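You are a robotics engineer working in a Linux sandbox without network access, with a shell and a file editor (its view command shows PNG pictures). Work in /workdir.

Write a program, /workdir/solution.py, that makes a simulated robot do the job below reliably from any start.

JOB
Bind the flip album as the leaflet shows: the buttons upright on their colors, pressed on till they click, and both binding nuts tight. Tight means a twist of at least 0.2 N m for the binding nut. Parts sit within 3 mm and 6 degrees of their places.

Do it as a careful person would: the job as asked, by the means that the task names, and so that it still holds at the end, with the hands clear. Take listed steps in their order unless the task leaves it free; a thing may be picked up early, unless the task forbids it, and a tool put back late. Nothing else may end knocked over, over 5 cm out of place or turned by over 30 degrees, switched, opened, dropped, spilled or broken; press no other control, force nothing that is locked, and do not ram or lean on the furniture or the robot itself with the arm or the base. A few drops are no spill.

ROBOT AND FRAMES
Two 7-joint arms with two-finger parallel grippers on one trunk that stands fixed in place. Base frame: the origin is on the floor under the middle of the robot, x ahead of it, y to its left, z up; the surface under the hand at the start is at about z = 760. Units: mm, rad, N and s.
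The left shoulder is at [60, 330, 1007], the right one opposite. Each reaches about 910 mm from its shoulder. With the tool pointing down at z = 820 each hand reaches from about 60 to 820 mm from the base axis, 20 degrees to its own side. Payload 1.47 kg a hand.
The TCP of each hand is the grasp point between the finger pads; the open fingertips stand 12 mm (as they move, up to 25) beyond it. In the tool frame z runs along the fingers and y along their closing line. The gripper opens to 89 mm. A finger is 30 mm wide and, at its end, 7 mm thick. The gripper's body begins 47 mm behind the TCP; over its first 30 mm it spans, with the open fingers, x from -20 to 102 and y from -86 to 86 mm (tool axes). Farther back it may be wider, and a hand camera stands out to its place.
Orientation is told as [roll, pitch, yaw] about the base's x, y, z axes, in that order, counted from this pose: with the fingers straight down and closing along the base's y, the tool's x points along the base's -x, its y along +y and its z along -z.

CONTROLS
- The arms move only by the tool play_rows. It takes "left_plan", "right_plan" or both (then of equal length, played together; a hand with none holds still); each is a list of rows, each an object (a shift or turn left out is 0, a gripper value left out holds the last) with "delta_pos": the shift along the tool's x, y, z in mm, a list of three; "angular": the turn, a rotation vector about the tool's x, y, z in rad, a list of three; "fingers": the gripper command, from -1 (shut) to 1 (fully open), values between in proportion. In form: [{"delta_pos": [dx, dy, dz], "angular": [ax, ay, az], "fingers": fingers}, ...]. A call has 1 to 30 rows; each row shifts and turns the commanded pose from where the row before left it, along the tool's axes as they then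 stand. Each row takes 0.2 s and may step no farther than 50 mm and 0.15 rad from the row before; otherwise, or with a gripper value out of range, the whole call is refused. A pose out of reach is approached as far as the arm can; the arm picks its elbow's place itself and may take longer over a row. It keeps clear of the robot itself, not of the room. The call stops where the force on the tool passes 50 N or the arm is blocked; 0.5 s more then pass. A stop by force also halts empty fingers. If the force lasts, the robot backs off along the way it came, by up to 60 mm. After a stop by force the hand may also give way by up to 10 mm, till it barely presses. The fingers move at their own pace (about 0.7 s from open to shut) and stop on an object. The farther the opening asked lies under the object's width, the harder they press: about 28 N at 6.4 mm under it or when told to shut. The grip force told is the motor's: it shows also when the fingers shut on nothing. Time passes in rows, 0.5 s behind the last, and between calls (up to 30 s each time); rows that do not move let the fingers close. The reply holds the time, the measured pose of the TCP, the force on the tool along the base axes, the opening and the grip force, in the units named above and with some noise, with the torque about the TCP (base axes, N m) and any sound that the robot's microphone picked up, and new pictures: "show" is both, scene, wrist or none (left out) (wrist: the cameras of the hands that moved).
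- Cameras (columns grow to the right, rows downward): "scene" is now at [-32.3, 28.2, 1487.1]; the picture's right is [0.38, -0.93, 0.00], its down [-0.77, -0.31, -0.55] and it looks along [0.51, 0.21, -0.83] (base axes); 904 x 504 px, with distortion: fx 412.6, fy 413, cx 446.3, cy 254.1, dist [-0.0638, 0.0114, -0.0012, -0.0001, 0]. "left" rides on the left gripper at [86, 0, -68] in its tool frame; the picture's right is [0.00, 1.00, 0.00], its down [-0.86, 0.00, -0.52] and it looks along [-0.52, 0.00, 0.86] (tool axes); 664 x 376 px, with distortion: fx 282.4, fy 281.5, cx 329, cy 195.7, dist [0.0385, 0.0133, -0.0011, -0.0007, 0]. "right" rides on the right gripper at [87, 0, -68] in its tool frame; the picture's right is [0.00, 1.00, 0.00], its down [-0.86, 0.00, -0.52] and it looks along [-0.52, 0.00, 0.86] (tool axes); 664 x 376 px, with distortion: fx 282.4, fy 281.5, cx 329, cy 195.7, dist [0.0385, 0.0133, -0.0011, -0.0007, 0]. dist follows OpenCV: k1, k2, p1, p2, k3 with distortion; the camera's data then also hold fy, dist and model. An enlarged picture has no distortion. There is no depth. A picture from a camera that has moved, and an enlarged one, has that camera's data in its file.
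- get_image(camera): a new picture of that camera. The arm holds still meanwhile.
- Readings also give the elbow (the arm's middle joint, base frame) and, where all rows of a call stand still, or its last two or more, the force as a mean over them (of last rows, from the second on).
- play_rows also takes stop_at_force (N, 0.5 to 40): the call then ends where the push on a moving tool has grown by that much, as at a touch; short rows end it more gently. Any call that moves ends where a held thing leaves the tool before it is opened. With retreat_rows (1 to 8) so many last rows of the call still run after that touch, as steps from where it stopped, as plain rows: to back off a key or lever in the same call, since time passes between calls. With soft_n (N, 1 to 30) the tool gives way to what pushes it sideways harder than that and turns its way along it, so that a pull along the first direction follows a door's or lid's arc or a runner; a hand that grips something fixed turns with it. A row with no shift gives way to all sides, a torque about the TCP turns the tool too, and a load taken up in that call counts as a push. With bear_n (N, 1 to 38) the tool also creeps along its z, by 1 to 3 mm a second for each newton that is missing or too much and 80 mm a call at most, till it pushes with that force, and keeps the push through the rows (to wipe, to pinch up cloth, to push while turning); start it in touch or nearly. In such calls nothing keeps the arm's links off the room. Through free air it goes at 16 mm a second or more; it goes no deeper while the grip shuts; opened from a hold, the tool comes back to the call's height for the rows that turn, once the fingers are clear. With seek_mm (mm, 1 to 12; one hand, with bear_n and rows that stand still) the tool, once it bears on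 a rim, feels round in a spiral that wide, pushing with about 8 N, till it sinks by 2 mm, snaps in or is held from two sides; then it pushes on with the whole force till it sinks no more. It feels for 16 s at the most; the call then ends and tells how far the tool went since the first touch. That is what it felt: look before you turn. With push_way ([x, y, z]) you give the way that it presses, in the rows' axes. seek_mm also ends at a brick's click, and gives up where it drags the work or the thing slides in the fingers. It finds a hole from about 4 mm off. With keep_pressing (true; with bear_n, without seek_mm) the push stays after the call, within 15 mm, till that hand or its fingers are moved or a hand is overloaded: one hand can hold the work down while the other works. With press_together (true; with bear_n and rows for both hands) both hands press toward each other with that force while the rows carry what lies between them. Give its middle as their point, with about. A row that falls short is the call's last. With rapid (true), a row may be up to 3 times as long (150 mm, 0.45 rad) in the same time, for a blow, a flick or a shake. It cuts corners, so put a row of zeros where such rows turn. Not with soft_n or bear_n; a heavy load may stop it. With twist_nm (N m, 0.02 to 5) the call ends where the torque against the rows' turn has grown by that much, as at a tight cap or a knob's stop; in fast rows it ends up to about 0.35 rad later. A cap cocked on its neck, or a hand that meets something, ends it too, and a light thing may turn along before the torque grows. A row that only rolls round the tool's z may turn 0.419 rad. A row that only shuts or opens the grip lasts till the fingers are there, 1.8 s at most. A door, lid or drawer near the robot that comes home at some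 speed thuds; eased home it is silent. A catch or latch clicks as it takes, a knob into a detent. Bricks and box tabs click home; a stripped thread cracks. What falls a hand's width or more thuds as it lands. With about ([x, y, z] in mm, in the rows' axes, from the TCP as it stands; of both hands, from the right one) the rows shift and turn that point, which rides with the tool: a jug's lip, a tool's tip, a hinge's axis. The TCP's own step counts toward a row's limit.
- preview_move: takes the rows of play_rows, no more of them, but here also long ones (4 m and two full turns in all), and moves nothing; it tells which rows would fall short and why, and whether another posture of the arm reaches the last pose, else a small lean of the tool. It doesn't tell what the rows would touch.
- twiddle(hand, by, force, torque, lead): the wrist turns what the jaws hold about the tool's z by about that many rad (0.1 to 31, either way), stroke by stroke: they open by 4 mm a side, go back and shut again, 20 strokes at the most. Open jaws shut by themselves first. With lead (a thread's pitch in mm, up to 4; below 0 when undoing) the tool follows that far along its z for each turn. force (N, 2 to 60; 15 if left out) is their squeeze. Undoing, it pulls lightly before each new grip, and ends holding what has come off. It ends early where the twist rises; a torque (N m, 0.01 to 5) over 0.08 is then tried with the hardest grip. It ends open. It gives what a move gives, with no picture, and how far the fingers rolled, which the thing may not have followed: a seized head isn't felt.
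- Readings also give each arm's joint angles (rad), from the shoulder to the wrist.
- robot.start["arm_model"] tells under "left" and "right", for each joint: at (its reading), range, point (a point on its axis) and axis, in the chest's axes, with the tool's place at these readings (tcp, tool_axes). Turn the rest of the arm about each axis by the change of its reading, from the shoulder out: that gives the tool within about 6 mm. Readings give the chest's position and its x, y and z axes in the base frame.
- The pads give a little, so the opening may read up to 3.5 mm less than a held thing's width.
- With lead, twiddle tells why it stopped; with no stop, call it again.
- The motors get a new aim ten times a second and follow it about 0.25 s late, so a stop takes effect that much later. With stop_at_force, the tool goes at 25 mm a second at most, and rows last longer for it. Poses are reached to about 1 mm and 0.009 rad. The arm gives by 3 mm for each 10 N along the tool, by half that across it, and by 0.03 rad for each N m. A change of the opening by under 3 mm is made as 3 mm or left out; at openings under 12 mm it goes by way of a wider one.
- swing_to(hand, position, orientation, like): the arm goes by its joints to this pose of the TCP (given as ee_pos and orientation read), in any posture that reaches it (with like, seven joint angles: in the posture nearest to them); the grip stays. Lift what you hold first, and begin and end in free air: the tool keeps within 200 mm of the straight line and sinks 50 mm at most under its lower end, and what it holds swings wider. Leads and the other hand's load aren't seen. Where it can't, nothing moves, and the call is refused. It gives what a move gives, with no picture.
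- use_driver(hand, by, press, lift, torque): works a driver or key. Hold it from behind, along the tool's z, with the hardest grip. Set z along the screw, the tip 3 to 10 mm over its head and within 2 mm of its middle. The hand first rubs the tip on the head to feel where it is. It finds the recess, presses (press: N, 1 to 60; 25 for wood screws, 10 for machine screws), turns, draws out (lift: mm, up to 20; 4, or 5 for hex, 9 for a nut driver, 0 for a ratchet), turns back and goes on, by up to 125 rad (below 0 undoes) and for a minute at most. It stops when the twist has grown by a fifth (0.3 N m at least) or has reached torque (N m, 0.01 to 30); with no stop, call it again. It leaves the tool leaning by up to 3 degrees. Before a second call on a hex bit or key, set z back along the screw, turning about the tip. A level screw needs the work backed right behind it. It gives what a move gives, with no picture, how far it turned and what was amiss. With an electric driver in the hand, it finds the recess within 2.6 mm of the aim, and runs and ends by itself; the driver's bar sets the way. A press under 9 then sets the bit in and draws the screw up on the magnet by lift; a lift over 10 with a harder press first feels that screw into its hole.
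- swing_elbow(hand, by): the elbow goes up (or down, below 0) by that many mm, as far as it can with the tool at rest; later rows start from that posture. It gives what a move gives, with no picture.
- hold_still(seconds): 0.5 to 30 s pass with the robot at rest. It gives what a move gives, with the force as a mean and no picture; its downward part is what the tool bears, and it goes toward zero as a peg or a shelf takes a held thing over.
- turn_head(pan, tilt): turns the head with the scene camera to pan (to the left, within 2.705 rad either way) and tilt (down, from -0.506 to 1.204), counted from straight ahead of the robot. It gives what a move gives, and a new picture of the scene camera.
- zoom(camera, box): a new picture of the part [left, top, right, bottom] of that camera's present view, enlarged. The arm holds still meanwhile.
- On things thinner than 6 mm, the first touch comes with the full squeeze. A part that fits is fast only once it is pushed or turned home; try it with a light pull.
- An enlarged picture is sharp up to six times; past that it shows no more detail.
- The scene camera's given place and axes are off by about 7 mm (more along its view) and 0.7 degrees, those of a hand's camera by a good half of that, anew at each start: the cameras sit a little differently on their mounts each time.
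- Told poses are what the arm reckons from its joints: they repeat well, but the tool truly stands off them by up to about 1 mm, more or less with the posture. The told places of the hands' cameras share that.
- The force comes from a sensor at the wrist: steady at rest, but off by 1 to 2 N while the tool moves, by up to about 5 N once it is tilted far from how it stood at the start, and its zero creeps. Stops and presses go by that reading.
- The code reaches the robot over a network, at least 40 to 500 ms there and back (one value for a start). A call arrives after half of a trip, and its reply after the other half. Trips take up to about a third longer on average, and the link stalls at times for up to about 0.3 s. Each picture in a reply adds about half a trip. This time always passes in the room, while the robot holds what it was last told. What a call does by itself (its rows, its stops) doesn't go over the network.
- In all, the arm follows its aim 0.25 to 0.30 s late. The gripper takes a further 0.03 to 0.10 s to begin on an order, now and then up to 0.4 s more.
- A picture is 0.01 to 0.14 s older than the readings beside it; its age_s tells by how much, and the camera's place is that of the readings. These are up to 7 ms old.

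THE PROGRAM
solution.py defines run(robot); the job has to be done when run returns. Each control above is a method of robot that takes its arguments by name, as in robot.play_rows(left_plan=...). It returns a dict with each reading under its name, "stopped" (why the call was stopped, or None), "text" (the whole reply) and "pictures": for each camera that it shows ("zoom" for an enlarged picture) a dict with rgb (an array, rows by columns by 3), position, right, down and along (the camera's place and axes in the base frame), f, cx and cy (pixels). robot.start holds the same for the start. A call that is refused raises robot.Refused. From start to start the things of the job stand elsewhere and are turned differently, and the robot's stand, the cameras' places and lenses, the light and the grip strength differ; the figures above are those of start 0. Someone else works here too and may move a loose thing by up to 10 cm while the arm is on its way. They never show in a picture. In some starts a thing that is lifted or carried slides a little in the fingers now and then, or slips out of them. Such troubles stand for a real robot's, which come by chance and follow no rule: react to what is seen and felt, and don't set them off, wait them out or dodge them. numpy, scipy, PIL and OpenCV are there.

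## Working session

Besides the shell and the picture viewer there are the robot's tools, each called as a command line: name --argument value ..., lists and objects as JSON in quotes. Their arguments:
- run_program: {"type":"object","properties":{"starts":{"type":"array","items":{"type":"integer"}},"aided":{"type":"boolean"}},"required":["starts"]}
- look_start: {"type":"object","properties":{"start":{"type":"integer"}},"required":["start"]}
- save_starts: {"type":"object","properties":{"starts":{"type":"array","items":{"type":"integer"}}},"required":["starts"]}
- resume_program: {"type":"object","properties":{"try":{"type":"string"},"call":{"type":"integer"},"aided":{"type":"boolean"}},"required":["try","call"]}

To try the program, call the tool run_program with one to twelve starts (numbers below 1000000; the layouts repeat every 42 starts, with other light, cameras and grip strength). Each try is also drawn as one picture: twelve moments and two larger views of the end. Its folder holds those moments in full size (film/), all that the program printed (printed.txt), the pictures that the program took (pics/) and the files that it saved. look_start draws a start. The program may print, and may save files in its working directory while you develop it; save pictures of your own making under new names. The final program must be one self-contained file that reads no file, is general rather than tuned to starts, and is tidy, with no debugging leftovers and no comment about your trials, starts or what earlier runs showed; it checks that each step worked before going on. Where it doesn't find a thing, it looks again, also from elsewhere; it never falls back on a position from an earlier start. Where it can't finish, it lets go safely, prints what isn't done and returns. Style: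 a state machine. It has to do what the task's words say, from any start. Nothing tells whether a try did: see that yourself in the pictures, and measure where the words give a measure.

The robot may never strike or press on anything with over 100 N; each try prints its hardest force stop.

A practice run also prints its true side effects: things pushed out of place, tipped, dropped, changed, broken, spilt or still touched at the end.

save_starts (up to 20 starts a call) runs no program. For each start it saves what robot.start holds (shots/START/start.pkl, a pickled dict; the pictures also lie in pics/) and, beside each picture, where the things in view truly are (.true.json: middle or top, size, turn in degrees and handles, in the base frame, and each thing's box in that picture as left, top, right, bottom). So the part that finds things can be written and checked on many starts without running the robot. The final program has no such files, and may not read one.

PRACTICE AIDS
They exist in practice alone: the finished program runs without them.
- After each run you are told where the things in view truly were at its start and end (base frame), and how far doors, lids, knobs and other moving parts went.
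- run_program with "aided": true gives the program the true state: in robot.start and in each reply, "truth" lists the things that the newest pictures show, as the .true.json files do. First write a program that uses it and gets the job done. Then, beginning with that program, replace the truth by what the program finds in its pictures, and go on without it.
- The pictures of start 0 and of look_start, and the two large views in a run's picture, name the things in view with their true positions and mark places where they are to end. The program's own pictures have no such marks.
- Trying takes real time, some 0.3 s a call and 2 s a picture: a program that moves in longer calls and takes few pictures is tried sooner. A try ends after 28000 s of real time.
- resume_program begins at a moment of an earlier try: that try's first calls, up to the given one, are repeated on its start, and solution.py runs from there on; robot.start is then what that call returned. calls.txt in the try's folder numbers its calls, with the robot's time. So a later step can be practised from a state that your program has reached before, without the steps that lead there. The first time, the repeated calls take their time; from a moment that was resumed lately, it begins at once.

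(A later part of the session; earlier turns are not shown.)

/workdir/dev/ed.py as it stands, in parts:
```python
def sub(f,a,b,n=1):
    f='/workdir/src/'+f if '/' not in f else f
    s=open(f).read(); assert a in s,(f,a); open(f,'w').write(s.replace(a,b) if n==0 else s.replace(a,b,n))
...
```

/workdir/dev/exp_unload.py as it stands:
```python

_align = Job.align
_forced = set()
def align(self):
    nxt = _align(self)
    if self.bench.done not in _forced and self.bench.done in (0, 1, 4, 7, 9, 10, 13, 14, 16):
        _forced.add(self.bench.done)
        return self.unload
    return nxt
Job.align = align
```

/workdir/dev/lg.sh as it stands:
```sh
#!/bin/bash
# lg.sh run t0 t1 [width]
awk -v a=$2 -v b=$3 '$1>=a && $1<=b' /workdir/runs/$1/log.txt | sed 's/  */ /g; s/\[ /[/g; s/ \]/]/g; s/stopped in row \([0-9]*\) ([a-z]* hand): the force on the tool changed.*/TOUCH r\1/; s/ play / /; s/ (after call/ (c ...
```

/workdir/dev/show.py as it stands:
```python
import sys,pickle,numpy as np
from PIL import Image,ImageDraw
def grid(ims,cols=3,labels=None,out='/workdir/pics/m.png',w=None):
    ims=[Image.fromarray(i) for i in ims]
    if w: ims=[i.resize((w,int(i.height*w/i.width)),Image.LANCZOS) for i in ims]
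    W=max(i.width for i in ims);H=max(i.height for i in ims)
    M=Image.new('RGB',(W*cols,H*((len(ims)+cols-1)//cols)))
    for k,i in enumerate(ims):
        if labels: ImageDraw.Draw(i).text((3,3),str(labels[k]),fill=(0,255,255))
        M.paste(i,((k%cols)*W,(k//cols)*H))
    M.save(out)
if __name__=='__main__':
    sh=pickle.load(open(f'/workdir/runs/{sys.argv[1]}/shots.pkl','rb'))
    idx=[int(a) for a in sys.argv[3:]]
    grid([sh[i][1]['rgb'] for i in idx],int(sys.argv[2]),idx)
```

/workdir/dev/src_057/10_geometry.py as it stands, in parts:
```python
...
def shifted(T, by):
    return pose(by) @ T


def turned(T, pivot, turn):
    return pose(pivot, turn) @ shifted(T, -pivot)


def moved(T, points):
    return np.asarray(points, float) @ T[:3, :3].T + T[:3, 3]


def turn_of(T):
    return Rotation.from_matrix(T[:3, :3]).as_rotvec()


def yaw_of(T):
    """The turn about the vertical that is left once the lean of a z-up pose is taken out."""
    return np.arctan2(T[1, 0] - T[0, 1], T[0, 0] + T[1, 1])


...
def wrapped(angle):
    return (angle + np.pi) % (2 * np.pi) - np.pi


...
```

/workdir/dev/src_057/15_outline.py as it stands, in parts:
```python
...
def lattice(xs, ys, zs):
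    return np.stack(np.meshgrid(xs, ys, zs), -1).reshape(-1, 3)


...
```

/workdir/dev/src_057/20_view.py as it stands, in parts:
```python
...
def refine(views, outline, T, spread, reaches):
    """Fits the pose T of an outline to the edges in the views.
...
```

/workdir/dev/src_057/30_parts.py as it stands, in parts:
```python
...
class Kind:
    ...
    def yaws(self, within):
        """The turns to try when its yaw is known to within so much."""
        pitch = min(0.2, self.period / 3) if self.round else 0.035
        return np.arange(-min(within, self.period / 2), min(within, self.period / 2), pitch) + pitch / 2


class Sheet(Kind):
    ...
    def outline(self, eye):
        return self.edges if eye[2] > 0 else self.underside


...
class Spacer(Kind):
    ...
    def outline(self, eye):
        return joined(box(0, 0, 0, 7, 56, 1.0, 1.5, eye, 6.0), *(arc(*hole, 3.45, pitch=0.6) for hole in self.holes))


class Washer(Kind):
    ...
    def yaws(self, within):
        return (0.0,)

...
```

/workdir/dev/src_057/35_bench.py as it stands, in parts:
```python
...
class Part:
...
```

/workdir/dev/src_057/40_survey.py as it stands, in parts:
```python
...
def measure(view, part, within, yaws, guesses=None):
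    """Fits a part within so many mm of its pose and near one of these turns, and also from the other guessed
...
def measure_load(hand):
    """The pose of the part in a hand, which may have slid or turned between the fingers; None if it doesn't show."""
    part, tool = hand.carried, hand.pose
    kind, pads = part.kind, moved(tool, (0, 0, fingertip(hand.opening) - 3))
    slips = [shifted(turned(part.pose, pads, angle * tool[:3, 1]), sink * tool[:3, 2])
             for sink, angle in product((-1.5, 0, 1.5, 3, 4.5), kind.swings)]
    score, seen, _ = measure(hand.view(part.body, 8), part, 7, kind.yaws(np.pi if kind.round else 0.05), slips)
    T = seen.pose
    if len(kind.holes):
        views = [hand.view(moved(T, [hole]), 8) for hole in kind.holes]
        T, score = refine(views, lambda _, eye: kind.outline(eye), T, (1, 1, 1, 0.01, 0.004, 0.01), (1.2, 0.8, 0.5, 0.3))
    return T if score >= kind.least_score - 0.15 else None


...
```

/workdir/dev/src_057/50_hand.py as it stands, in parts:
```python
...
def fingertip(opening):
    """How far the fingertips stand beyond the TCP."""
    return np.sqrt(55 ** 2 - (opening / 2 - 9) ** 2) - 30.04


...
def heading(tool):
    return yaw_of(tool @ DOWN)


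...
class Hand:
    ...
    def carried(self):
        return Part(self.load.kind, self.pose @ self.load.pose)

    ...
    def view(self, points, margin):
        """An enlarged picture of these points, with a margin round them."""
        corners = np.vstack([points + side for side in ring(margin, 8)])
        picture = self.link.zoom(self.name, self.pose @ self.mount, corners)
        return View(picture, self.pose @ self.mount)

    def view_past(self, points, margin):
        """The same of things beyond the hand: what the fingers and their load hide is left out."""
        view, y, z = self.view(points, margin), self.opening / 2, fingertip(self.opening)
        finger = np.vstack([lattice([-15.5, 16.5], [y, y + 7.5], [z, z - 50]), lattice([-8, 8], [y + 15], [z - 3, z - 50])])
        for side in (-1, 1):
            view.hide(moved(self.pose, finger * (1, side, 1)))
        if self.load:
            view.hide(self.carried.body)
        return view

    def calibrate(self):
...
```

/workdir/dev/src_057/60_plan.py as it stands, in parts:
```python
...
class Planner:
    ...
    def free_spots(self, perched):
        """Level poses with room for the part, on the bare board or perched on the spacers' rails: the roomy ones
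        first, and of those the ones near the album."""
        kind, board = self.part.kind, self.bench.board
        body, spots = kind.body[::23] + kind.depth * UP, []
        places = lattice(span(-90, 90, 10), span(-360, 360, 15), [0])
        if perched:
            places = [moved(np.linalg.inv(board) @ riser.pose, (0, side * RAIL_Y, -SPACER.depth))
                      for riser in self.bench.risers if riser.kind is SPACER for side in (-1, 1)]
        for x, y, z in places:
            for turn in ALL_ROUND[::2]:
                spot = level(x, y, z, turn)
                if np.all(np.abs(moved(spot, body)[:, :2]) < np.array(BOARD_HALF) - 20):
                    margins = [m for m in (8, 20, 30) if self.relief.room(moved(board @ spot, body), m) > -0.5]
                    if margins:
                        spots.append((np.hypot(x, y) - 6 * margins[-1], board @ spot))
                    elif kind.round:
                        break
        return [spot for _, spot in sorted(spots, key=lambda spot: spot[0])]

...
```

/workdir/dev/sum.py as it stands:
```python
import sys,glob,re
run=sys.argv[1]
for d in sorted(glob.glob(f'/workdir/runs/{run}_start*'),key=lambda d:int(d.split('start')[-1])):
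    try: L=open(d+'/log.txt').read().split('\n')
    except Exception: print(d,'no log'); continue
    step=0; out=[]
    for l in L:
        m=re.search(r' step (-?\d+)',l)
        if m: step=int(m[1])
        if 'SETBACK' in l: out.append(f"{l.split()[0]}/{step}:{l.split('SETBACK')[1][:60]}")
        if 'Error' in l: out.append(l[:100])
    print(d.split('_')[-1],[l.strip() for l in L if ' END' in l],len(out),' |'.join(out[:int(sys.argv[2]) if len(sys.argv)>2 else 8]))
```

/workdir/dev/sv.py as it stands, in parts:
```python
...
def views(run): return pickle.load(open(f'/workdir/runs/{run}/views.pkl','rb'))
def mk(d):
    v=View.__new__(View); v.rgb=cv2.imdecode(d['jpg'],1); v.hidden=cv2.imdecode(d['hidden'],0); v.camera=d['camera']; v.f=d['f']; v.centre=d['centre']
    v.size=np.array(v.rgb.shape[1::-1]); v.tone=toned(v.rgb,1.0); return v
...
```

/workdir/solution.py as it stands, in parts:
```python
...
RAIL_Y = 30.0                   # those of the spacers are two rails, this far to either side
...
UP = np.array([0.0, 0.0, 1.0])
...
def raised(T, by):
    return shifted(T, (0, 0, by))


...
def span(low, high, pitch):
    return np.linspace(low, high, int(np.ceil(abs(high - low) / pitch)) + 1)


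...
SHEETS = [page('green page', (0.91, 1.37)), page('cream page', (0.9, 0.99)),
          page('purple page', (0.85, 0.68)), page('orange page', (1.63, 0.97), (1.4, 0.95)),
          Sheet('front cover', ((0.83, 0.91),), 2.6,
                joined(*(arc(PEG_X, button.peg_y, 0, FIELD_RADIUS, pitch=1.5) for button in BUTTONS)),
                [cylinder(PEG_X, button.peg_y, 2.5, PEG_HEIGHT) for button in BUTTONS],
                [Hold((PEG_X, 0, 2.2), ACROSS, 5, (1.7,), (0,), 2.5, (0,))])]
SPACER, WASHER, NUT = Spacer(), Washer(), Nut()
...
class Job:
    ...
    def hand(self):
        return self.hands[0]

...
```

```bash
cd /workdir/dev && cat sv.py; python sv.py 057_start110 19 20 21 24 && grep -h "measure#.* page 0\.[3-6].*turn" ../runs/04[4-9]*/log.txt ../runs/05*/log.txt | cut -c1-190 | head -30
```

```text
"""sv.py run ids... : draw kept views"""
from lib import *
KINDS={k.name:k for k in [BACK_COVER,*SHEETS,*BUTTONS,SPACER,WASHER,NUT]}
def views(run): return pickle.load(open(f'/workdir/runs/{run}/views.pkl','rb'))
def mk(d):
    v=View.__new__(View); v.rgb=cv2.imdecode(d['jpg'],1); v.hidden=cv2.imdecode(d['hidden'],0); v.camera=d['camera']; v.f=d['f']; v.centre=d['centre']
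    v.size=np.array(v.rgb.shape[1::-1]); v.tone=toned(v.rgb,1.0); return v
def bench_of(d):
    b=Bench(levelled(d['album'],BOARD_Z)); b.album=d['album']; b.done=d['done']; return b
def picture(d,T=None):
    v=mk(d); T=d['T'][1] if T is None else T
    if d['tag']=='mark': im=draw(v,T,lambda _,e:globals()[d['kind']](e))
    elif d['kind']=='chart': im=(255*(v.rgb/255.)**0.7).astype(np.uint8)
    else: im=draw(v,T,lambda _,e:(KINDS[d['kind']].shape if tilt_of(T)>0.7 and KINDS[d['kind']].topples else KINDS[d['kind']].outline)(e))
    im[(v.hidden>0)&(cv2.erode(v.hidden,np.ones((3,3)))==0)]=(255,0,255)
    return im
if __name__=='__main__':
    ims=[]
    for a in sys.argv[1:]:
        if '_' in a: V=views(a)
        else: ims.append(picture(V[int(a)]))
    grid(ims,2)
  173.2    measure#21 cream page 0.64 shift [-0.01 -0.2  -0.27] turn [-0.16  0.63  0.  ] [381.89 254.55 843.32] yaw 0.0 lean [-0.3  0.6] | err [-0.09 -0.44 -0.58] true yaw -90.0 tilt 1
  230.7    measure#25 green page 0.66 shift [ 0.12 -0.01 -0.04] turn [-0.05 -0.34 -0.01] [481.89 154.23 845.1 ] yaw -0.1 lean [-0.5 -0.3] | err [-0.12 -0.75 -0.8 ] true yaw -90.0 tilt 1
  340.2    measure#35 cream page 0.68 shift [ 0.25  0.2  -0.06] turn [-0.35 -0.88  0.19] [479.88 155.47 845.23] yaw 0.1 lean [-0.6 -1. ] | err [ 0.85 -0.51  0.33] true yaw -90.0 tilt 2
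  278.4    measure#29 green page 0.52 shift [-0.63 -0.07  1.99] turn [ 2.64 -2.67  1.14] [486.51 202.18 846.61] yaw 1.5 lean [ 2.3 -2.2] | err [-0.57  0.09  2.71] true yaw -90.0 tilt 3
  520.5    measure#56 cream page 0.67 shift [ 0.01 -0.06  0.55] turn [-1.58 -0.52  0.06] [477.99 208.81 846.17] yaw -0.6 lean [-2.1 -0.5] | err [ 0.97 -0.11  0.27] true yaw -91.0 tilt 2
  552.8    measure#11 orange page 0.64 shift [-0.64 -0.86  0.18] turn [-2.25  0.87  0.48] [485.24 103.39 843.27] yaw 0.9 lean [-2.1  0.5] | err [ 0.25 -0.53  1.36] true yaw -90.0 tilt 1
  284.7    measure#4 cream page 0.55 shift [ 8.12 -1.91 -2.51] turn [ 1.96  2.85 -0.49] [423.87 230.28 793.89] yaw -0.3 lean [2.  2.8] | err [-0.02  0.21 -3.02] true yaw -90.0 tilt 0
  288.2    measure#5 cream page 0.63 shift [ 8.38 -2.72 -0.53] turn [ 1.11 -0.18 -0.35] [424.14 229.47 795.87] yaw -0.2 lean [ 1.1 -0.2] | err [ 0.13 -0.57 -1.03] true yaw -90.0 tilt 0
  291.6    measure#6 cream page 0.55 shift [ 8.81 -2.73  0.54] turn [ 0.79 -0.7  -0.4 ] [424.57 229.46 796.94] yaw -0.2 lean [ 0.8 -0.7] | err [ 0.54 -0.56  0.04] true yaw -90.0 tilt 0
  295.0    measure#7 cream page 0.52 shift [ 8.59 -2.12 -0.13] turn [-0.49 10.7  -0.44] [424.35 230.07 796.27] yaw -0.3 lean [-0.5 10.7] | err [ 0.74  0.09 -0.66] true yaw -90.0 tilt 0
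  297.9    measure#8 cream page 0.51 shift [19.87 -1.25 -4.11] turn [-2.61 -4.08 -0.55] [435.62 230.95 792.29] yaw -0.4 lean [-2.6 -4.1] | err [11.47  1.04 -4.61] true yaw -90.0 tilt 0
  307.5    measure#9 cream page 0.53 shift [19.05 -2.36 -2.58] turn [-0.77  8.79 -1.64] [434.81 229.84 793.82] yaw -1.5 lean [-0.7  8.8] | err [11.13 -0.14 -3.1 ] true yaw -90.0 tilt 0
  310.9    measure#10 cream page 0.51 shift [ 8.44 -1.94 -1.62] turn [ 1.5   1.21 -0.27] [424.19 230.25 794.78] yaw -0.1 lean [1.5 1.2] | err [ 0.24  0.2  -2.12] true yaw -90.0 tilt 0
  314.2    measure#11 cream page 0.58 shift [ 8.28 -2.24 -0.9 ] turn [ 1.36 -1.12 -0.18] [424.04 229.95 795.5 ] yaw -0.0 lean [ 1.4 -1.1] | err [-0.  -0.1 -1.4] true yaw -90.0 tilt 0
  317.5    measure#12 cream page 0.62 shift [12.15 -2.34 -0.  ] turn [ 0.19  0.62 -0.17] [427.9  229.85 796.4 ] yaw -0.0 lean [0.2 0.6] | err [ 3.92 -0.16 -0.5 ] true yaw -90.0 tilt 0
  320.8    measure#13 cream page 0.48 shift [ 7.57 -1.97  0.52] turn [-0.22 -0.29 -1.5 ] [423.33 230.22 796.92] yaw -1.4 lean [-0.2 -0.3] | err [-0.68  0.23  0.02] true yaw -90.0 tilt 0
  324.1    measure#14 cream page 0.48 shift [ 8.95 -2.78  1.05] turn [1.14 1.32 0.11] [424.71 229.42 797.45] yaw 0.3 lean [1.1 1.3] | err [ 0.76 -0.62  0.55] true yaw -90.0 tilt 0
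  333.8    measure#15 cream page 0.47 shift [18.68 -2.89 -2.02] turn [ 0.44  6.58 -1.44] [434.44 229.3  794.38] yaw -1.3 lean [0.5 6.6] | err [10.68 -0.72 -2.54] true yaw -90.0 tilt 0
  336.8    measure#16 cream page 0.56 shift [ 8.81 -1.99 -1.08] turn [ 1.38 -0.51 -0.04] [424.57 230.2  795.32] yaw 0.1 lean [ 1.4 -0.5] | err [ 0.55  0.15 -1.58] true yaw -90.0 tilt 0
  340.1    measure#17 cream page 0.57 shift [ 8.76 -1.86  1.13] turn [ 3.13 -9.28 -0.24] [424.52 230.33 797.53] yaw -0.1 lean [ 3.1 -9.3] | err [0.18 0.22 0.6 ] true yaw -90.0 tilt 0
  343.6    measure#18 cream page 0.60 shift [12.23 -2.2   0.07] turn [ 0.29  1.06 -0.14] [427.99 230.   796.47] yaw 0.0 lean [0.3 1.1] | err [ 4.02 -0.01 -0.43] true yaw -90.0 tilt 0
  283.8    measure#4 cream page 0.56 shift [ 8.67 -2.21 -0.38] turn [ 1.43 -3.54  0.01] [424.42 229.99 796.02] yaw 0.2 lean [ 1.4 -3.5] | err [ 0.29 -0.06 -0.89] true yaw -90.0 tilt 0
  284.5    measure#4 cream page 0.55 shift [ 8.3  -2.56 -0.33] turn [ 0.34 -1.17 -0.08] [424.05 229.64 796.07] yaw 0.1 lean [ 0.3 -1.2] | err [ 0.01 -0.37 -0.83] true yaw -90.0 tilt 0
  357.9    measure#12 purple page 0.69 shift [-0.06  0.12 -0.6 ] turn [ 0.26  1.23 -0.01] [393.28 230.49 846.15] yaw 0.2 lean [0.5 1.4] | err [0.33 0.47 0.25] true yaw -90.0 tilt 1
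  454.3    measure#4 cream page 0.59 shift [14.67  6.95 -1.11] turn [ 1.38  2.1  -0.13] [575.89 180.28 795.29] yaw 0.1 lean [1.4 2.1] | err [ 0.97  0.23 -1.61] true yaw -90.0 tilt 0
  492.5    measure#9 purple page 0.62 shift [ 0.05 -0.25 -0.62] turn [ 0.26 -0.59 -0.11] [536.74 202.78 843.86] yaw -0.3 lean [ 0.2 -0.2] | err [ 0.73  0.77 -0.04] true yaw -91.0 tilt 0
  343.8    measure#44 orange page 0.69 shift [ 0.11 -0.67  0.69] turn [-0.24 -2.2   0.1 ] [426.99 206.12 846.91] yaw 0.0 lean [-0.6 -2.4] | err [-0.1   0.14  0.  ] true yaw -90.0 tilt 3
  122.3    measure#11 green page 0.68 shift [0.12 0.85 0.18] turn [-0.49 -1.24 -0.24] [582.04 105.28 845.67] yaw -0.2 lean [-0.5 -1.2] | err [-0.    0.3  -0.23] true yaw -90.0 tilt 1
  220.7    measure#22 cream page 0.67 shift [ 0.24  0.46 -0.5 ] turn [-0.54  0.32 -0.21] [582.73 106.   845.69] yaw 0.2 lean [-0.5  0.3] | err [ 0.75  0.02 -0.21] true yaw -90.0 tilt 1
  402.5    measure#43 orange page 0.68 shift [ 0.15  0.71 -0.64] turn [-0.55  0.64  0.1 ] [582.35 106.31 846.23] yaw 0.5 lean [-0.6  0.7] | err [ 0.38  0.33 -0.67] true yaw -90.0 tilt 0
```

View /workdir/pics/m.png

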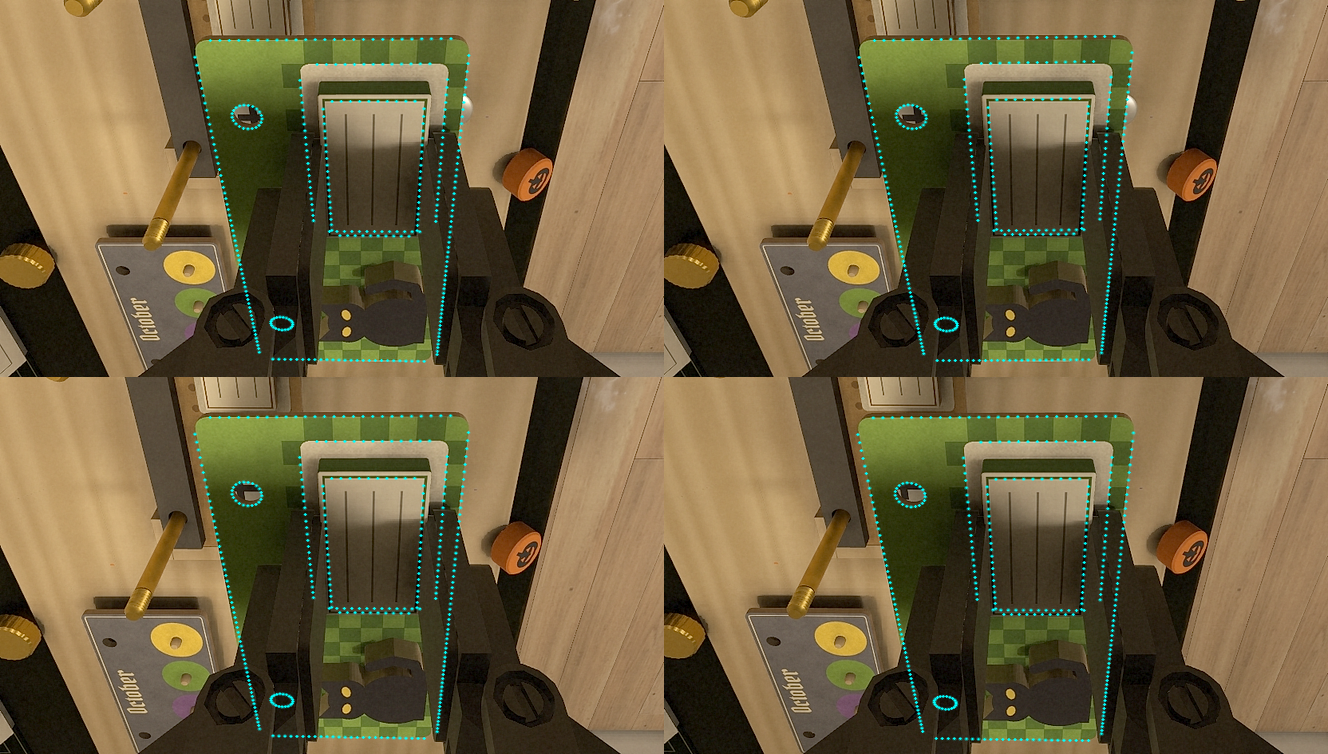

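```bash
cd /workdir && grep -n "view_past" src/*.py; cat dev/lib.py | head -40; cd dev; cat > x1.py <<'E'
from sv import *
import re
def hulls(opening):
    y, z = opening / 2, fingertip(opening)
    finger = np.vstack([lattice([-15.5, 16.5], [y, y + 7.5], [z, z - 50]), lattice([-8, 8], [y + 15], [z - 3, z - 50])])
    link = lattice([-15.5, 16.5], [y, y + 19], [z - 38, z - 55])
    return finger, link
def hide(v, d, n):
    for h in hulls(d['opening'])[:n]:
        for s in (-1, 1): v.hide(moved(d['tool'], h * (1, s, 1)))
    return v
if __name__ == '__main__':
    V = views('057_start110'); ims = []
    for i in (19, 24):
        d = V[i]; v = hide(mk(d), d, 2)
        im = v.rgb.copy(); im[(v.hidden > 0) & (cv2.erode(v.hidden, np.ones((3, 3))) == 0)] = (255, 0, 255); ims.append(im)
    print([(i, d['tag'], d['kind']) for i, d in enumerate(V[14:30], 14)])
    grid(ims, 2)
E
python x1.py
```

```text
src/50_hand.py:312:    def view_past(self, points, margin):
src/70_job.py:501:                return hand.view_past(part.body[::7], margin)
import sys,pickle,glob,time; sys.path.insert(0,'/workdir/dev')
import numpy as np, cv2
from scipy.spatial.transform import Rotation
from scipy import ndimage
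from show import grid
np.set_printoptions(precision=2,suppress=True,linewidth=200)
FAINTEST_EDGE=0.8; FAIR_EDGE=3.0; CLEAR_EDGE=5.0
for f in sorted(glob.glob('/workdir/src/[0-9]*.py')): exec(compile(open(f).read(),f,'exec'))
def load(run,name='shots'): return pickle.load(open(f'/workdir/runs/{run}/{name}.pkl','rb'))
def draw(view,T,outline,im=None,col=(0,255,255),gam=0.7):
    im=(255*(view.rgb/255.)**gam).astype(np.uint8) if im is None else im
    P,_=outline(view,moved(np.linalg.inv(T),view.camera[:3,3]))
    for u,v in view.project(moved(T,P)):
        if abs(u)<1e4 and abs(v)<1e4: cv2.circle(im,(int(u*16),int(v*16)),14,col,-1,cv2.LINE_AA,4)
    return im
def desc(T): return f'{T[:3,3]} yaw {np.degrees(yaw_of(T)):.1f} lean {np.degrees(lean_of(T)[:2])}'
_t=np.arcsin(0.5175)
MOUNT0=pose((86.55,0,-67.5)); MOUNT0[:3,:3]=np.array([[0,1,0],[-np.cos(_t),0,-np.sin(_t)],[-np.sin(_t),0,np.cos(_t)]]).T
def gridded(v,T,half,res,step=10,gam=0.7):
    im=(255*(v.flattened(T,half,res)[0]/255.)**gam).astype(np.uint8)[::-1,::-1].copy(); ov=im.copy(); H,W=im.shape[:2]
    for x in range(-int(half[0]//step)*step,int(half[0])+1,step):
        r=int(round(H//2-x/res)); cv2.line(ov,(0,r),(W,r),(0,255,255),1); cv2.putText(im,str(x),(0,r),0,0.4,(255,255,255))
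    for y in range(-int(half[1]//step)*step,int(half[1])+1,step):
        r=int(round(W//2-y/res)); cv2.line(ov,(r,0),(r,H),(0,255,255),1); cv2.putText(im,str(y),(r,12),0,0.4,(255,255,255))
    return cv2.addWeighted(im,0.75,ov,0.25,0)
def C0():
    e=np.load('/workdir/dev/e0.npy'); M=MOUNT0.copy(); M[:3,3]=np.array([86.6,0,-67])+e[:3]+[0,0,1.25]; M[:3,:3]=cv2.Rodrigues(e[3:6])[0]@M[:3,:3]
    N=MOUNT0.copy(); N[:3,3]=[86.6,0,-67]
    return np.linalg.inv(N)@M
[(14, 'measure', 'green page'), (15, 'measure', 'green page'), (16, 'mark', 'tip_outline'), (17, 'mark', 'tip_outline'), (18, 'measure', 'green page'), (19, 'measure', 'green page'), (20, 'measure', 'green page'), (21, 'measure', 'green page'), (22, 'measure', 'green page'), (23, 'measure', 'green page'), (24, 'measure', 'green page'), (25, 'mark', 'tip_outline'), (26, 'mark', 'tip_outline'), (27, 'measure', 'green page'), (28, 'measure', 'spacer'), (29, 'measure', 'spacer')]
```

View /workdir/pics/m.png

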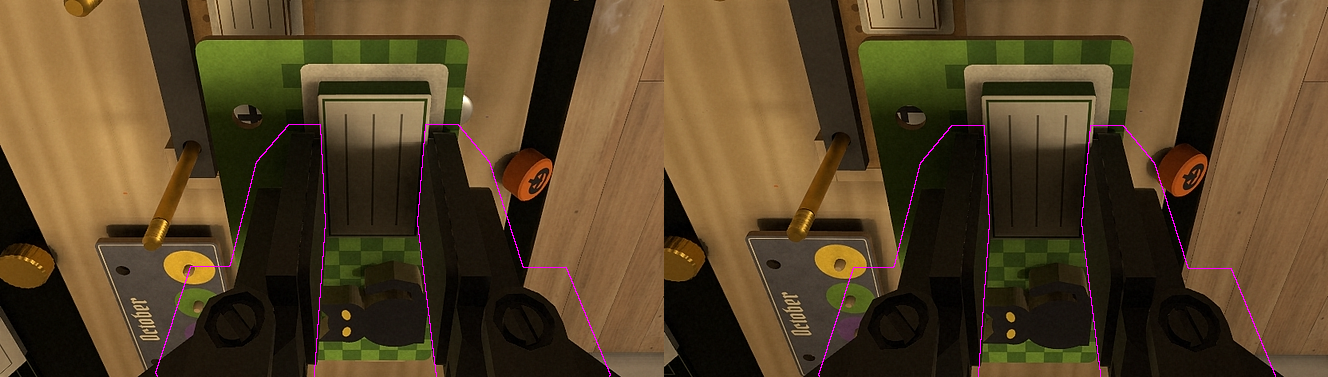

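```bash
cd /workdir/dev; cat > x2.py <<'E'
from x1 import *
import os
rows=[]
for run in sorted(glob.glob('/workdir/runs/05[3-7]_*')):
    if not os.path.exists(run+'/views.pkl'): continue
    name=run.split('/')[-1]; V=views(name); n58=0
    for i,d in enumerate(V):
        if d['tag']!='measure' or not isinstance(KINDS[d['kind']],Sheet) or d['opening']>62: continue
        if d['opening']>50:
            n58+=1
            if n58>1: continue
        kind=KINDS[d['kind']]; part=Part(kind,d['T'][0]); tool=d['tool']; pads=moved(tool,(0,0,fingertip(d['opening'])-3))
        slips=[shifted(turned(part.pose,pads,a*tool[:3,1]),s*tool[:3,2]) for s,a in product((-1.5,0,1.5,3,4.5),kind.swings)]
        out=[]
        for n in (0,1):
            v=hide(mk(d),d,n); sc,seen,_=measure(v,part,7,kind.yaws(0.05),slips)
            T,s2=refine([v],lambda _,e:kind.outline(e),seen.pose,(1,1,1,0.01,0.004,0.01),(1.2,0.8,0.5,0.3))
            out.append((s2,T))
        dd=np.linalg.inv(out[0][1])@out[1][1]
        ya=[np.degrees(wrapped(2*(yaw_of(T)-heading(tool))+np.pi*(d['opening']<30 or d['opening']>50))/2) for _,T in out]
        print(name[:12],i,kind.name[:6],f"w{d['opening']:.0f} {out[0][0]:.2f}->{out[1][0]:.2f}",dd[:3,3],np.degrees(turn_of(dd)),f'yaw in hand {ya[0]:.1f} {ya[1]:.1f}',flush=True)
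E
timeout 550 python x2.py | awk '{ if ($4!="w58" || ++k<=10) print }'
```

```text
053_start84 11 green  w58 0.73->0.79 [ 0.   -0.01  0.02] [-0.01  0.03  0.  ] yaw in hand -0.1 -0.1
053_start85 11 green  w58 0.70->0.74 [ 0.   -0.01  0.03] [-0.01  0.02  0.01] yaw in hand 0.1 0.1
053_start86 11 green  w58 0.84->0.92 [-0.   -0.01  0.01] [-0.01  0.01  0.  ] yaw in hand 0.0 0.0
053_start87 11 green  w58 0.86->0.94 [-0.   -0.01  0.02] [-0.01  0.01 -0.  ] yaw in hand 0.1 0.1
053_start88 14 green  w58 0.86->0.93 [-0.   -0.01  0.02] [-0.01  0.   -0.  ] yaw in hand 0.2 0.2
053_start89 11 green  w58 0.68->0.73 [-0.   -0.    0.01] [-0. -0.  0.] yaw in hand 0.0 0.0
053_start90 11 green  w58 0.69->0.76 [-0.   -0.01  0.02] [-0.01  0.01  0.  ] yaw in hand 0.0 0.0
053_start91 11 green  w58 0.84->0.91 [ 0.   -0.01  0.01] [-0.01 -0.   -0.  ] yaw in hand -0.0 -0.0
053_start92 11 green  w58 0.85->0.92 [-0.   -0.01  0.01] [-0.    0.01  0.  ] yaw in hand -0.2 -0.2
053_start93 11 green  w58 0.84->0.91 [ 0.   -0.02  0.04] [-0.02  0.02  0.  ] yaw in hand 0.1 0.1
054_start99 55 front  w5 0.63->0.92 [-0.02 -0.    0.01] [-0.    0.01  0.03] yaw in hand -0.1 -0.0
055_start22 17 green  w24 0.56->0.80 [ 0.96  1.31 -1.53] [ 0.81 -1.43 -0.74] yaw in hand 0.8 0.1
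055_start26 15 green  w44 0.71->0.81 [-0.01 -0.   -0.01] [ 0.01  0.   -0.02] yaw in hand 0.4 0.3
055_start26 49 orange w44 0.62->0.72 [ 0.03 -0.04  0.03] [ 0.   -0.01  0.01] yaw in hand -0.1 -0.1
057_start104 69 front  w5 0.64->0.90 [-0.   -0.01  0.02] [-0.01  0.03  0.  ] yaw in hand 0.1 0.1
057_start107 19 green  w24 0.69->0.93 [ 0.    0.02 -0.02] [0.01 0.02 0.01] yaw in hand 0.4 0.4
057_start107 61 orange w24 0.67->0.93 [-0.01 -0.01  0.  ] [-0.01  0.05  0.03] yaw in hand 0.1 0.1
057_start107 79 front  w5 0.67->0.90 [-0.01 -0.    0.  ] [0. 0. 0.] yaw in hand 0.1 0.1
057_start110 19 green  w24 0.57->0.92 [ 0.7   0.39 -0.48] [ 0.23 -1.6  -1.05] yaw in hand 1.1 0.0
057_start110 20 green  w24 0.51->0.91 [ 0.82  0.42 -0.25] [-0.02 -0.46 -1.11] yaw in hand 1.1 0.0
057_start110 21 green  w24 0.59->0.92 [ 0.73  0.4  -0.44] [ 0.27 -1.66 -1.12] yaw in hand 1.1 0.0
057_start110 22 green  w24 0.56->0.92 [ 0.66  0.41 -0.47] [ 0.27 -1.51 -1.02] yaw in hand 1.1 0.0
057_start110 24 green  w24 0.57->0.93 [ 0.6   0.4  -0.44] [ 0.27 -1.35 -0.93] yaw in hand 1.1 0.1
057_start110 62 orange w24 0.61->0.92 [ 0.48 -0.1  -1.9 ] [-2.   -1.15 -0.62] yaw in hand 0.8 0.1
057_start110 63 orange w24 0.55->0.92 [ 0.63  0.41 -0.46] [ 0.29 -1.43 -0.92] yaw in hand 1.1 0.1
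057_start110 64 orange w24 0.64->0.92 [-0.01 -0.02  0.  ] [-0.02  0.07  0.03] yaw in hand 0.1 0.1
057_start110 78 front  w5 0.65->0.92 [-0.01  0.    0.  ] [0.   0.03 0.01] yaw in hand 0.1 0.1
```

```bash
cd /workdir && PYTHONPATH=dev python - <<'E'
from ed import *
sub('50_hand.py', '''"""The same of things beyond the hand: what the fingers and their load hide is left out."""''', '''"""The same of things beyond the fingers: what those hide is left out."""''')
sub('50_hand.py', """        if self.load:
            view.hide(self.carried.body)
        return view
""", """        return view
""")
sub('40_survey.py', """    score, seen, _ = measure(hand.view(part.body, 8), part, 7,""", """    view = hand.view_past if isinstance(kind, Sheet) else hand.view
    score, seen, _ = measure(view(part.body, 8), part, 7,""")
sub('40_survey.py', "views = [hand.view(moved(T, [hole]), 8) for hole in kind.holes]", "views = [view(moved(T, [hole]), 8) for hole in kind.holes]")
sub('60_plan.py', '''        """Level poses with room for the part, on the bare board or perched on the spacers' rails: the roomy ones
        first, and of those the ones near the album."""
        kind, board = self.part.kind, self.bench.board
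        body, spots = kind.body[::23] + kind.depth * UP, []
        places = lattice(span(-90, 90, 10), span(-360, 360, 15), [0])
        if perched:
            places = [moved(np.linalg.inv(board) @ riser.pose, (0, side * RAIL_Y, -SPACER.depth))
                      for riser in self.bench.risers if riser.kind is SPACER for side in (-1, 1)]
''', '''        """Level poses with room for the part, on the bare board or perched on the spacers' rails: the roomy ones
        first, and of those the ones near the album. Failing those, a sheet may go onto a riser."""
        kind, board = self.part.kind, self.bench.board
        body, spots = kind.body[::23] + kind.depth * UP, []
        tops = [(riser.kind, raised(np.linalg.inv(board) @ riser.pose, -riser.kind.depth)) for riser in self.bench.risers]
        places = [*lattice(span(-90, 90, 10), span(-360, 360, 15), [0]),
                  *(top[:3, 3] for other, top in tops if kind in SHEETS and other in SHEETS)]
        if perched:
            places = [moved(top, (0, side * RAIL_Y, 0)) for other, top in tops if other is SPACER for side in (-1, 1)]
''')
sub('60_plan.py', "spots.append((np.hypot(x, y) - 6 * margins[-1], board @ spot))", "spots.append((np.hypot(x, y) - 6 * margins[-1] + 100 * z, board @ spot))")
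E
sed -i 's/(0, 1, 4, 7, 9, 10, 13, 14, 16)/(1, 2, 3, 5, 7, 9, 15, 17)/' dev/exp_unload.py
./build.sh && cat dev/exp_unload.py >> solution.py
```

```text
(no output)
```

run_program --starts '[104,110,111]' --aided true

```text
start 104: the program ran to its end; ended at 1605 s after 727 calls; force stops 0; side effects: none; picture: runs/058_start104/film.png
truly, at the start (base frame, mm): spacer strip middle [487.0, -290.0, 778.0], turned -90.0 degrees; green album page middle [523.0, 195.0, 779.0], turned -90.0 degrees; spacer strip middle [531.0, -290.0, 778.0], turned -90.0 degrees; cream album page middle [627.0, 350.0, 779.0], turned -90.0 degrees; spacer strip middle [575.0, -290.0, 778.0], turned -90.0 degrees; purple album page middle [523.0, -135.0, 779.0], turned -90.0 degrees; spacer strip middle [619.0, -290.0, 778.0], turned -90.0 degrees; orange album page middle [523.0, 350.0, 779.0], turned -90.0 degrees; spacer strip middle [663.0, -290.0, 778.0], turned -90.0 degrees; album front cover middle [627.0, 195.0, 778.0], turned -90.0 degrees; washer middle [495.0, 60.0, 776.0], turned -90.0 degrees; washer middle [495.0, 0.0, 776.0], turned -90.0 degrees; pumpkin button middle [601.0, -101.0, 771.0], turned -26.0 degrees; ghost button middle [706.0, -294.0, 765.0], turned -154.0 degrees; cat button middle [598.0, -155.0, 771.0], turned 144.0 degrees; bat button middle [693.0, 23.0, 770.0], turned 98.0 degrees
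truly, at the end (base frame, mm): spacer strip middle [595.0, 30.0, 816.0], turned -91.0 degrees; green album page middle [575.0, 31.0, 791.0], turned -91.0 degrees; spacer strip middle [595.0, 30.0, 800.0], turned -91.0 degrees; cream album page middle [575.0, 31.0, 799.0], turned -91.0 degrees; spacer strip middle [595.0, 30.0, 784.0], turned -91.0 degrees; purple album page middle [575.0, 31.0, 807.0], turned -91.0 degrees; spacer strip middle [595.0, 31.0, 792.0], turned 89.0 degrees; orange album page middle [575.0, 30.0, 815.0], turned -91.0 degrees; spacer strip middle [595.0, 30.0, 808.0], turned -91.0 degrees; album front cover middle [575.0, 31.0, 822.0], turned -91.0 degrees; washer middle [595.0, 70.0, 823.0], turned -38.0 degrees; washer middle [595.0, -10.0, 823.0], turned 84.0 degrees; pumpkin button middle [563.0, 73.0, 827.0], turned -91.0 degrees; ghost button middle [562.0, 45.0, 827.0], turned -90.0 degrees; cat button middle [562.0, 17.0, 827.0], turned -90.0 degrees; bat button middle [562.0, -11.0, 827.0], turned -91.0 degrees
The album is bound.

start 110: the program ran to its end; ended at 1590 s after 757 calls; force stops 0; side effects: none; picture: runs/058_start110/film.png
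truly, at the start (base frame, mm): spacer strip middle [487.0, -190.0, 778.0], turned -90.0 degrees; green album page middle [523.0, 295.0, 779.0], turned -90.0 degrees; spacer strip middle [531.0, -190.0, 778.0], turned -90.0 degrees; cream album page middle [627.0, 450.0, 779.0], turned -90.0 degrees; spacer strip middle [575.0, -190.0, 778.0], turned -90.0 degrees; purple album page middle [523.0, -35.0, 779.0], turned -90.0 degrees; spacer strip middle [619.0, -190.0, 778.0], turned -90.0 degrees; orange album page middle [523.0, 450.0, 779.0], turned -90.0 degrees; spacer strip middle [663.0, -190.0, 778.0], turned -90.0 degrees; album front cover middle [627.0, 295.0, 778.0], turned -90.0 degrees; washer middle [495.0, 160.0, 776.0], turned -90.0 degrees; washer middle [495.0, 100.0, 776.0], turned -90.0 degrees; pumpkin button middle [456.0, 200.0, 770.0], turned -113.0 degrees; ghost button middle [683.0, -62.0, 771.0], turned -164.0 degrees; cat button middle [453.0, -236.0, 768.0], turned -116.0 degrees; bat button middle [454.0, 104.0, 769.0], turned 110.0 degrees
truly, at the end (base frame, mm): spacer strip middle [595.0, 129.0, 816.0], turned -90.0 degrees; green album page middle [574.0, 130.0, 791.0], turned -91.0 degrees; spacer strip middle [595.0, 129.0, 800.0], turned -91.0 degrees; cream album page middle [575.0, 129.0, 799.0], turned -91.0 degrees; spacer strip middle [595.0, 129.0, 784.0], turned 89.0 degrees; purple album page middle [575.0, 130.0, 807.0], turned -90.0 degrees; spacer strip middle [595.0, 130.0, 792.0], turned 89.0 degrees; orange album page middle [575.0, 129.0, 815.0], turned -90.0 degrees; spacer strip middle [595.0, 129.0, 808.0], turned 90.0 degrees; album front cover middle [575.0, 129.0, 822.0], turned -90.0 degrees;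 washer middle [595.0, 169.0, 823.0], turned 56.0 degrees; washer middle [595.0, 89.0, 823.0], turned 53.0 degrees; pumpkin button middle [562.0, 171.0, 827.0], turned -89.0 degrees; ghost button middle [562.0, 143.0, 827.0], turned -90.0 degrees; cat button middle [562.0, 115.0, 827.0], turned -90.0 degrees; bat button middle [562.0, 87.0, 827.0], turned -92.0 degrees
The album is bound.

start 111: the program ran to its end; ended at 1235 s after 544 calls; force stops 0; side effects: none; picture: runs/058_start111/film.png
truly, at the start (base frame, mm): spacer strip middle [487.0, -90.0, 778.0], turned -90.0 degrees; green album page middle [523.0, 395.0, 779.0], turned -90.0 degrees; spacer strip middle [531.0, -90.0, 778.0], turned -90.0 degrees; cream album page middle [627.0, 550.0, 779.0], turned -90.0 degrees; spacer strip middle [575.0, -90.0, 778.0], turned -90.0 degrees; purple album page middle [523.0, 65.0, 779.0], turned -90.0 degrees; spacer strip middle [619.0, -90.0, 778.0], turned -90.0 degrees; orange album page middle [523.0, 550.0, 779.0], turned -90.0 degrees; spacer strip middle [663.0, -90.0, 778.0], turned -90.0 degrees; album front cover middle [627.0, 395.0, 778.0], turned -90.0 degrees; washer middle [495.0, 260.0, 776.0], turned -90.0 degrees; washer middle [495.0, 200.0, 776.0], turned -90.0 degrees; pumpkin button middle [453.0, 140.0, 769.0], turned -58.0 degrees; ghost button middle [707.0, 102.0, 765.0], turned -57.0 degrees; cat button middle [637.0, 294.0, 771.0], turned 101.0 degrees; bat button middle [530.0, 203.0, 771.0], turned 161.0 degrees
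truly, at the end (base frame, mm): spacer strip middle [487.0, -90.0, 778.0], turned -90.0 degrees; green album page middle [575.0, 230.0, 791.0], turned -90.0 degrees; spacer strip middle [595.0, 230.0, 800.0], turned -90.0 degrees; cream album page middle [574.0, 230.0, 799.0], turned -90.0 degrees; spacer strip middle [595.0, 230.0, 792.0], turned -90.0 degrees; purple album page middle [575.0, 231.0, 807.0], turned -90.0 degrees; spacer strip middle [595.0, 230.0, 784.0], turned 90.0 degrees; orange album page middle [523.0, 550.0, 779.0], turned -90.0 degrees; spacer strip middle [606.0, 44.0, 769.0], turned 15.0 degrees; album front cover middle [627.0, 395.0, 778.0], turned -90.0 degrees; washer middle [495.0, 260.0, 776.0], turned -90.0 degrees; washer middle [495.0, 200.0, 776.0], turned -90.0 degrees; pumpkin button middle [453.0, 140.0, 769.0], turned -59.0 degrees; ghost button middle [707.0, 102.0, 765.0], turned -57.0 degrees; cat button middle [637.0, 294.0, 771.0], turned 101.0 degrees; bat button middle [530.0, 203.0, 771.0], turned 161.0 degrees
Not done: spacer, orange page, spacer, front cover, pumpkin button, ghost button, cat button, bat button, washer, washer, nut, nut
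```

```bash
cd /workdir; python dev/sum.py 058 20; dev/lg.sh 058_start111 0 2000 200 | awk '/step 6/{f=1} f' | grep -v " c[0-9]* [lr] " | head -70
```

```text
start104 ['1604.6 END 18'] 4 115.2/1: there is no free spot |857.9/13: the bat button is not where it was seen |898.9/13: the fingers did not get hold of the bat button |938.3/13: the fingers did not get hold of the bat button
start110 ['1589.9 END 18'] 1 1066.1/16: the nut slipped out of the fingers
start111 ['1235.2 END 6'] 27 48.8/0: the spacer is not where it was seen |69.5/0: the spacer is not where it was seen |91.2/0: the fingers did not get hold of the spacer |127.2/0: there is no way to pick up the spacer |157.0/0: the spacer is not where it was seen |264.1/1: the green page is not where it was seen |328.0/2: the nut is not where it was seen |506.3/3: the cream page is not where it was seen |562.9/4: there is no way to pick up the spacer |689.4/5: the fingers did not get hold of the purple page |706.5/5: the fingers did not get hold of the purple page |724.0/5: the fingers did not get hold of the purple page |837.0/6: the spacer is not where it was seen |901.8/6: the fingers did not get hold of the spacer |909.8/6: the spacer is not where it was seen |925.7/6: the fingers met something over the spacer |969.6/6: the fingers met something over the spacer |1001.7/6: the fingers met something over the spacer |1014.0/6: the fingers met something over the spacer |1026.5/6: the fingers met something over the spacer
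 810.9 CHOOSE step 6 (c 385)
 810.9 LOOK step 6 (c 385)
 815.8 measure#112 spacer 0.93 shift [0.43 0.6 -0.63] tilt 0 [486.84 -89.95 780.79] yaw -0.1 lean [0.2 -0.] | err [-0.16 0.06 -0.21] true yaw -90.0 tilt 0
 815.8 CHOOSE step 6 (c 387)
 815.8 plan spacer right RELAY gap 12 w 14 G [0. 0. 19.32] yaw 90.0 lean [0. 0.] tool [665.83 -110.01 800.32] yaw 93.9 lean [0. 0.] goal [575.37 110.09 772.] yaw 90.4 lean [0. 0.] cpu 1.6
 815.8 LOOK step 6 (c 387)
 826.1 c389 swin l 0 [329.9 539.9 1060.2] [-0. 0. 2.98] F [0.1 -0.4 -0.5] w 69.9 0.2 
 832.6 measure#113 spacer 0.63 shift [-0.58 13.72 -0.12] tilt 1 [665.24 -96.32 780.88] yaw -0.4 lean [0.6 0.] | err [0.24 -6.29 -0.12] true yaw -90.0 tilt 0
 837.0 measure#114 spacer 0.59 shift [-1.76 13.03 -2.27] tilt 0 [664.07 -96.98 778.73] yaw -0.3 lean [0.1 0.1] | err [-0.93 -6.98 -2.27] true yaw -90.0 tilt 0
 837.0 !! SETBACK the spacer is not where it was seen
 837.0 RECOVER step 6 (c 393)
 837.0 SEARCH step 6 (c 393)
 841.3 sightings#115 1 of 2 missing ['spacer']
 841.3 spacer 0.94 [88.05 -319.77 15.02] yaw -0.7 lean [0.7 0.2] tilt 1
 844.9 measure#117 spacer 0.92 shift [-0.11 -0.26 0.07] tilt 1 [664.63 -89.41 781.09] yaw -0.3 lean [1.2 -0.] | err [-0.37 0.65 0.09] true yaw -90.0 tilt 0
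 844.9 CHOOSE step 6 (c 397)
 844.9 plan spacer right RELAY gap 12 w 14 G [0. 0. 19.32] yaw 90.0 lean [0. 0.] tool [664.63 -89.41 800.42] yaw 89.7 lean [0. 0.] goal [575.37 110.09 772.] yaw 90.4 lean [0. 0.] cpu 1.0
 844.9 PICK step 6 (c 397)
 863.0 CARRY step 6 (c 403)
 866.7 SET_DOWN step 6 (c 404)
 873.4 CHOOSE step 6 (c 408)
 873.4 plan spacer left BIND gap 12 w 14 G [0. 0. 19.32] yaw 90.0 lean [0. 0.] tool [575.37 110.09 791.32] yaw -179.6 lean [0. 0.] goal [594.65 229.58 810.2] yaw 180.0 lean [0. 0.] cpu 0.0
 873.4 LOOK step 6 (c 408)
 882.8 c411 swin r 0 [330. -540.1 1060.3] [-0. -0. 1.79] F [-0.3 0.4 0.3] w 17.9 0.1 
 888.3 measure#118 spacer 0.95 shift [0.63 -1.51 6.24] tilt 5 [576.23 108.63 778.23] yaw 90.1 lean [-1. 4.5] | err [-0.01 -0.42 1.24] true yaw 0.0 tilt 5
 888.3 CHOOSE step 6 (c 413)
 888.3 plan spacer left BIND gap 12 w 14 G [0. 1.78 19.25] yaw 90.0 lean [-4.6 0.] tool [575.08 108.89 795.31] yaw -179.9 lean [-1. -0.1] goal [594.65 229.58 810.2] yaw 180.0 lean [0. 0.] cpu 0.0
 888.3 PICK step 6 (c 413)
 901.8 !! SETBACK the fingers did not get hold of the spacer
 901.8 RECOVER step 6 (c 419)
 903.5 CHOOSE step 6 (c 420)
 903.5 plan spacer left BIND gap 12 w 14 G [0. 1.78 19.25] yaw 90.0 lean [-4.6 0.] tool [575.08 108.89 795.31] yaw -179.9 lean [-1. -0.1] goal [594.65 229.58 810.2] yaw 180.0 lean [0. 0.] cpu 0.0
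 903.5 LOOK step 6 (c 420)
 905.4 measure#119 spacer 0.14 shift [-8.27 -6.56 1.13] tilt 7 [567.21 101.98 777.1] yaw 89.9 lean [-1. 6.9] | err [-32.15 57.93 5.12] true yaw 15.0 tilt 0
 909.8 measure#120 spacer 0.11 shift [-14.02 8.51 1.11] tilt 3 [561.26 117.05 777.1] yaw 88.8 lean [-1.1 3.2] | err [-37.9 73. 5.1] true yaw 15.0 tilt 0
 909.8 !! SETBACK the spacer is not where it was seen
 909.8 RECOVER step 6 (c 424)
 909.8 SEARCH step 6 (c 424)
 912.4 sightings#121 1 of 2 missing ['spacer']
 912.4 spacer 0.85 [23.76 -187.7 4.22] yaw 104.7 lean [0.4 0.1] tilt 0
 916.5 measure#123 spacer 0.97 shift [-0.51 -0.08 -0.37] tilt 1 [598.86 43.43 771.53] yaw 105.1 lean [-1.2 -0.1] | err [-0.13 -0.64 -0.47] true yaw 15.0 tilt 0
 916.5 CHOOSE step 6 (c 428)
 916.5 plan spacer left BIND gap 12 w 14 G [0. 0. 19.32] yaw 90.0 lean [0. 0.] tool [598.84 43.58 791.25] yaw -164.9 lean [0. 0.] goal [594.65 229.58 810.2] yaw 180.0 lean [0. 0.] cpu 0.0
 916.5 PICK step 6 (c 428)
 925.7 !! SETBACK the fingers met something over the spacer
 925.7 RECOVER step 6 (c 431)
 934.8 c434 swin l 0 [329.9 540. 1060.2] [0. 0. -1.73] F [0.5 0.1 -0.6] w 25.5 0.0 
 934.8 CHOOSE step 6 (c 434)
 934.8 LOOK step 6 (c 434)
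 942.5 measure#124 spacer 0.97 shift [0.42 1.05 0.03] tilt 1 [599.27 44.58 771.96] yaw 105.1 lean [1. -0.] | err [0.27 0.63 -0.04] true yaw 15.0 tilt 0
 942.5 CHOOSE step 6 (c 436)
 942.5 CHOOSE step 6 (c 436)
 942.5 LOOK step 6 (c 436)
 946.1 measure#125 spacer 0.97 shift [-0.53 -0.04 -0.58] tilt 1 [598.74 44.5 771.34] yaw 105.2 lean [1. 0.] | err [-0.27 0.55 -0.65] true yaw 15.0 tilt 0
 946.1 CHOOSE step 6 (c 438)
 946.1 CHOOSE step 6 (c 438)
 946.1 plan spacer left BIND gap 12 w 14 G [0. 0. 19.32] yaw 90.0 lean [0. 0.] tool [598.8 44.23 791.41] yaw -164.8 lean [0. 0.] goal [594.65 229.58 810.2] yaw 180.0 lean [0. 0.] cpu 0.0
 946.1 LOOK step 6 (c 438)
 955.6 c440 swin r 0 [330.1 -540.2 1060.4] [-0. 0. 0.49] F [-0.4 0.4 0.3] w 69.9 0.0 
 962.1 measure#126 spacer 0.95 shift [0.31 -0.73 0.62] tilt 1 [599.08 43.48 772.71] yaw 105.2 lean [0.3 -0.5] | err [0.1 -0.5 0.71] true yaw 15.0 tilt 0
 962.1 CHOOSE step 6 (c 442)
 962.1 plan spacer left BIND gap 12 w 14 G [0. 0. 19.32] yaw 90.0 lean [0. 0.] tool [598.81 43.38 791.28] yaw -164.8 lean [0. 0.] goal [594.65 229.58 810.2] yaw 180.0 lean [0. 0.] cpu 0.0
 962.1 PICK step 6 (c 442)
 969.6 !! SETBACK the fingers met something over the spacer
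 969.6 RECOVER step 6 (c 445)
 971.1 CHOOSE step 6 (c 446)
 971.1 LOOK step 6 (c 446)
 973.5 measure#127 spacer 0.95 shift [-0.27 -0.06 0.71] tilt 1 [598.51 43.31 772.67] yaw 105.2 lean [0.2 -0.6] | err [-0.46 -0.68 0.67] true yaw 15.0 tilt 0
 973.5 CHOOSE step 6 (c 448)
 973.5 CHOOSE step 6 (c 448)
```

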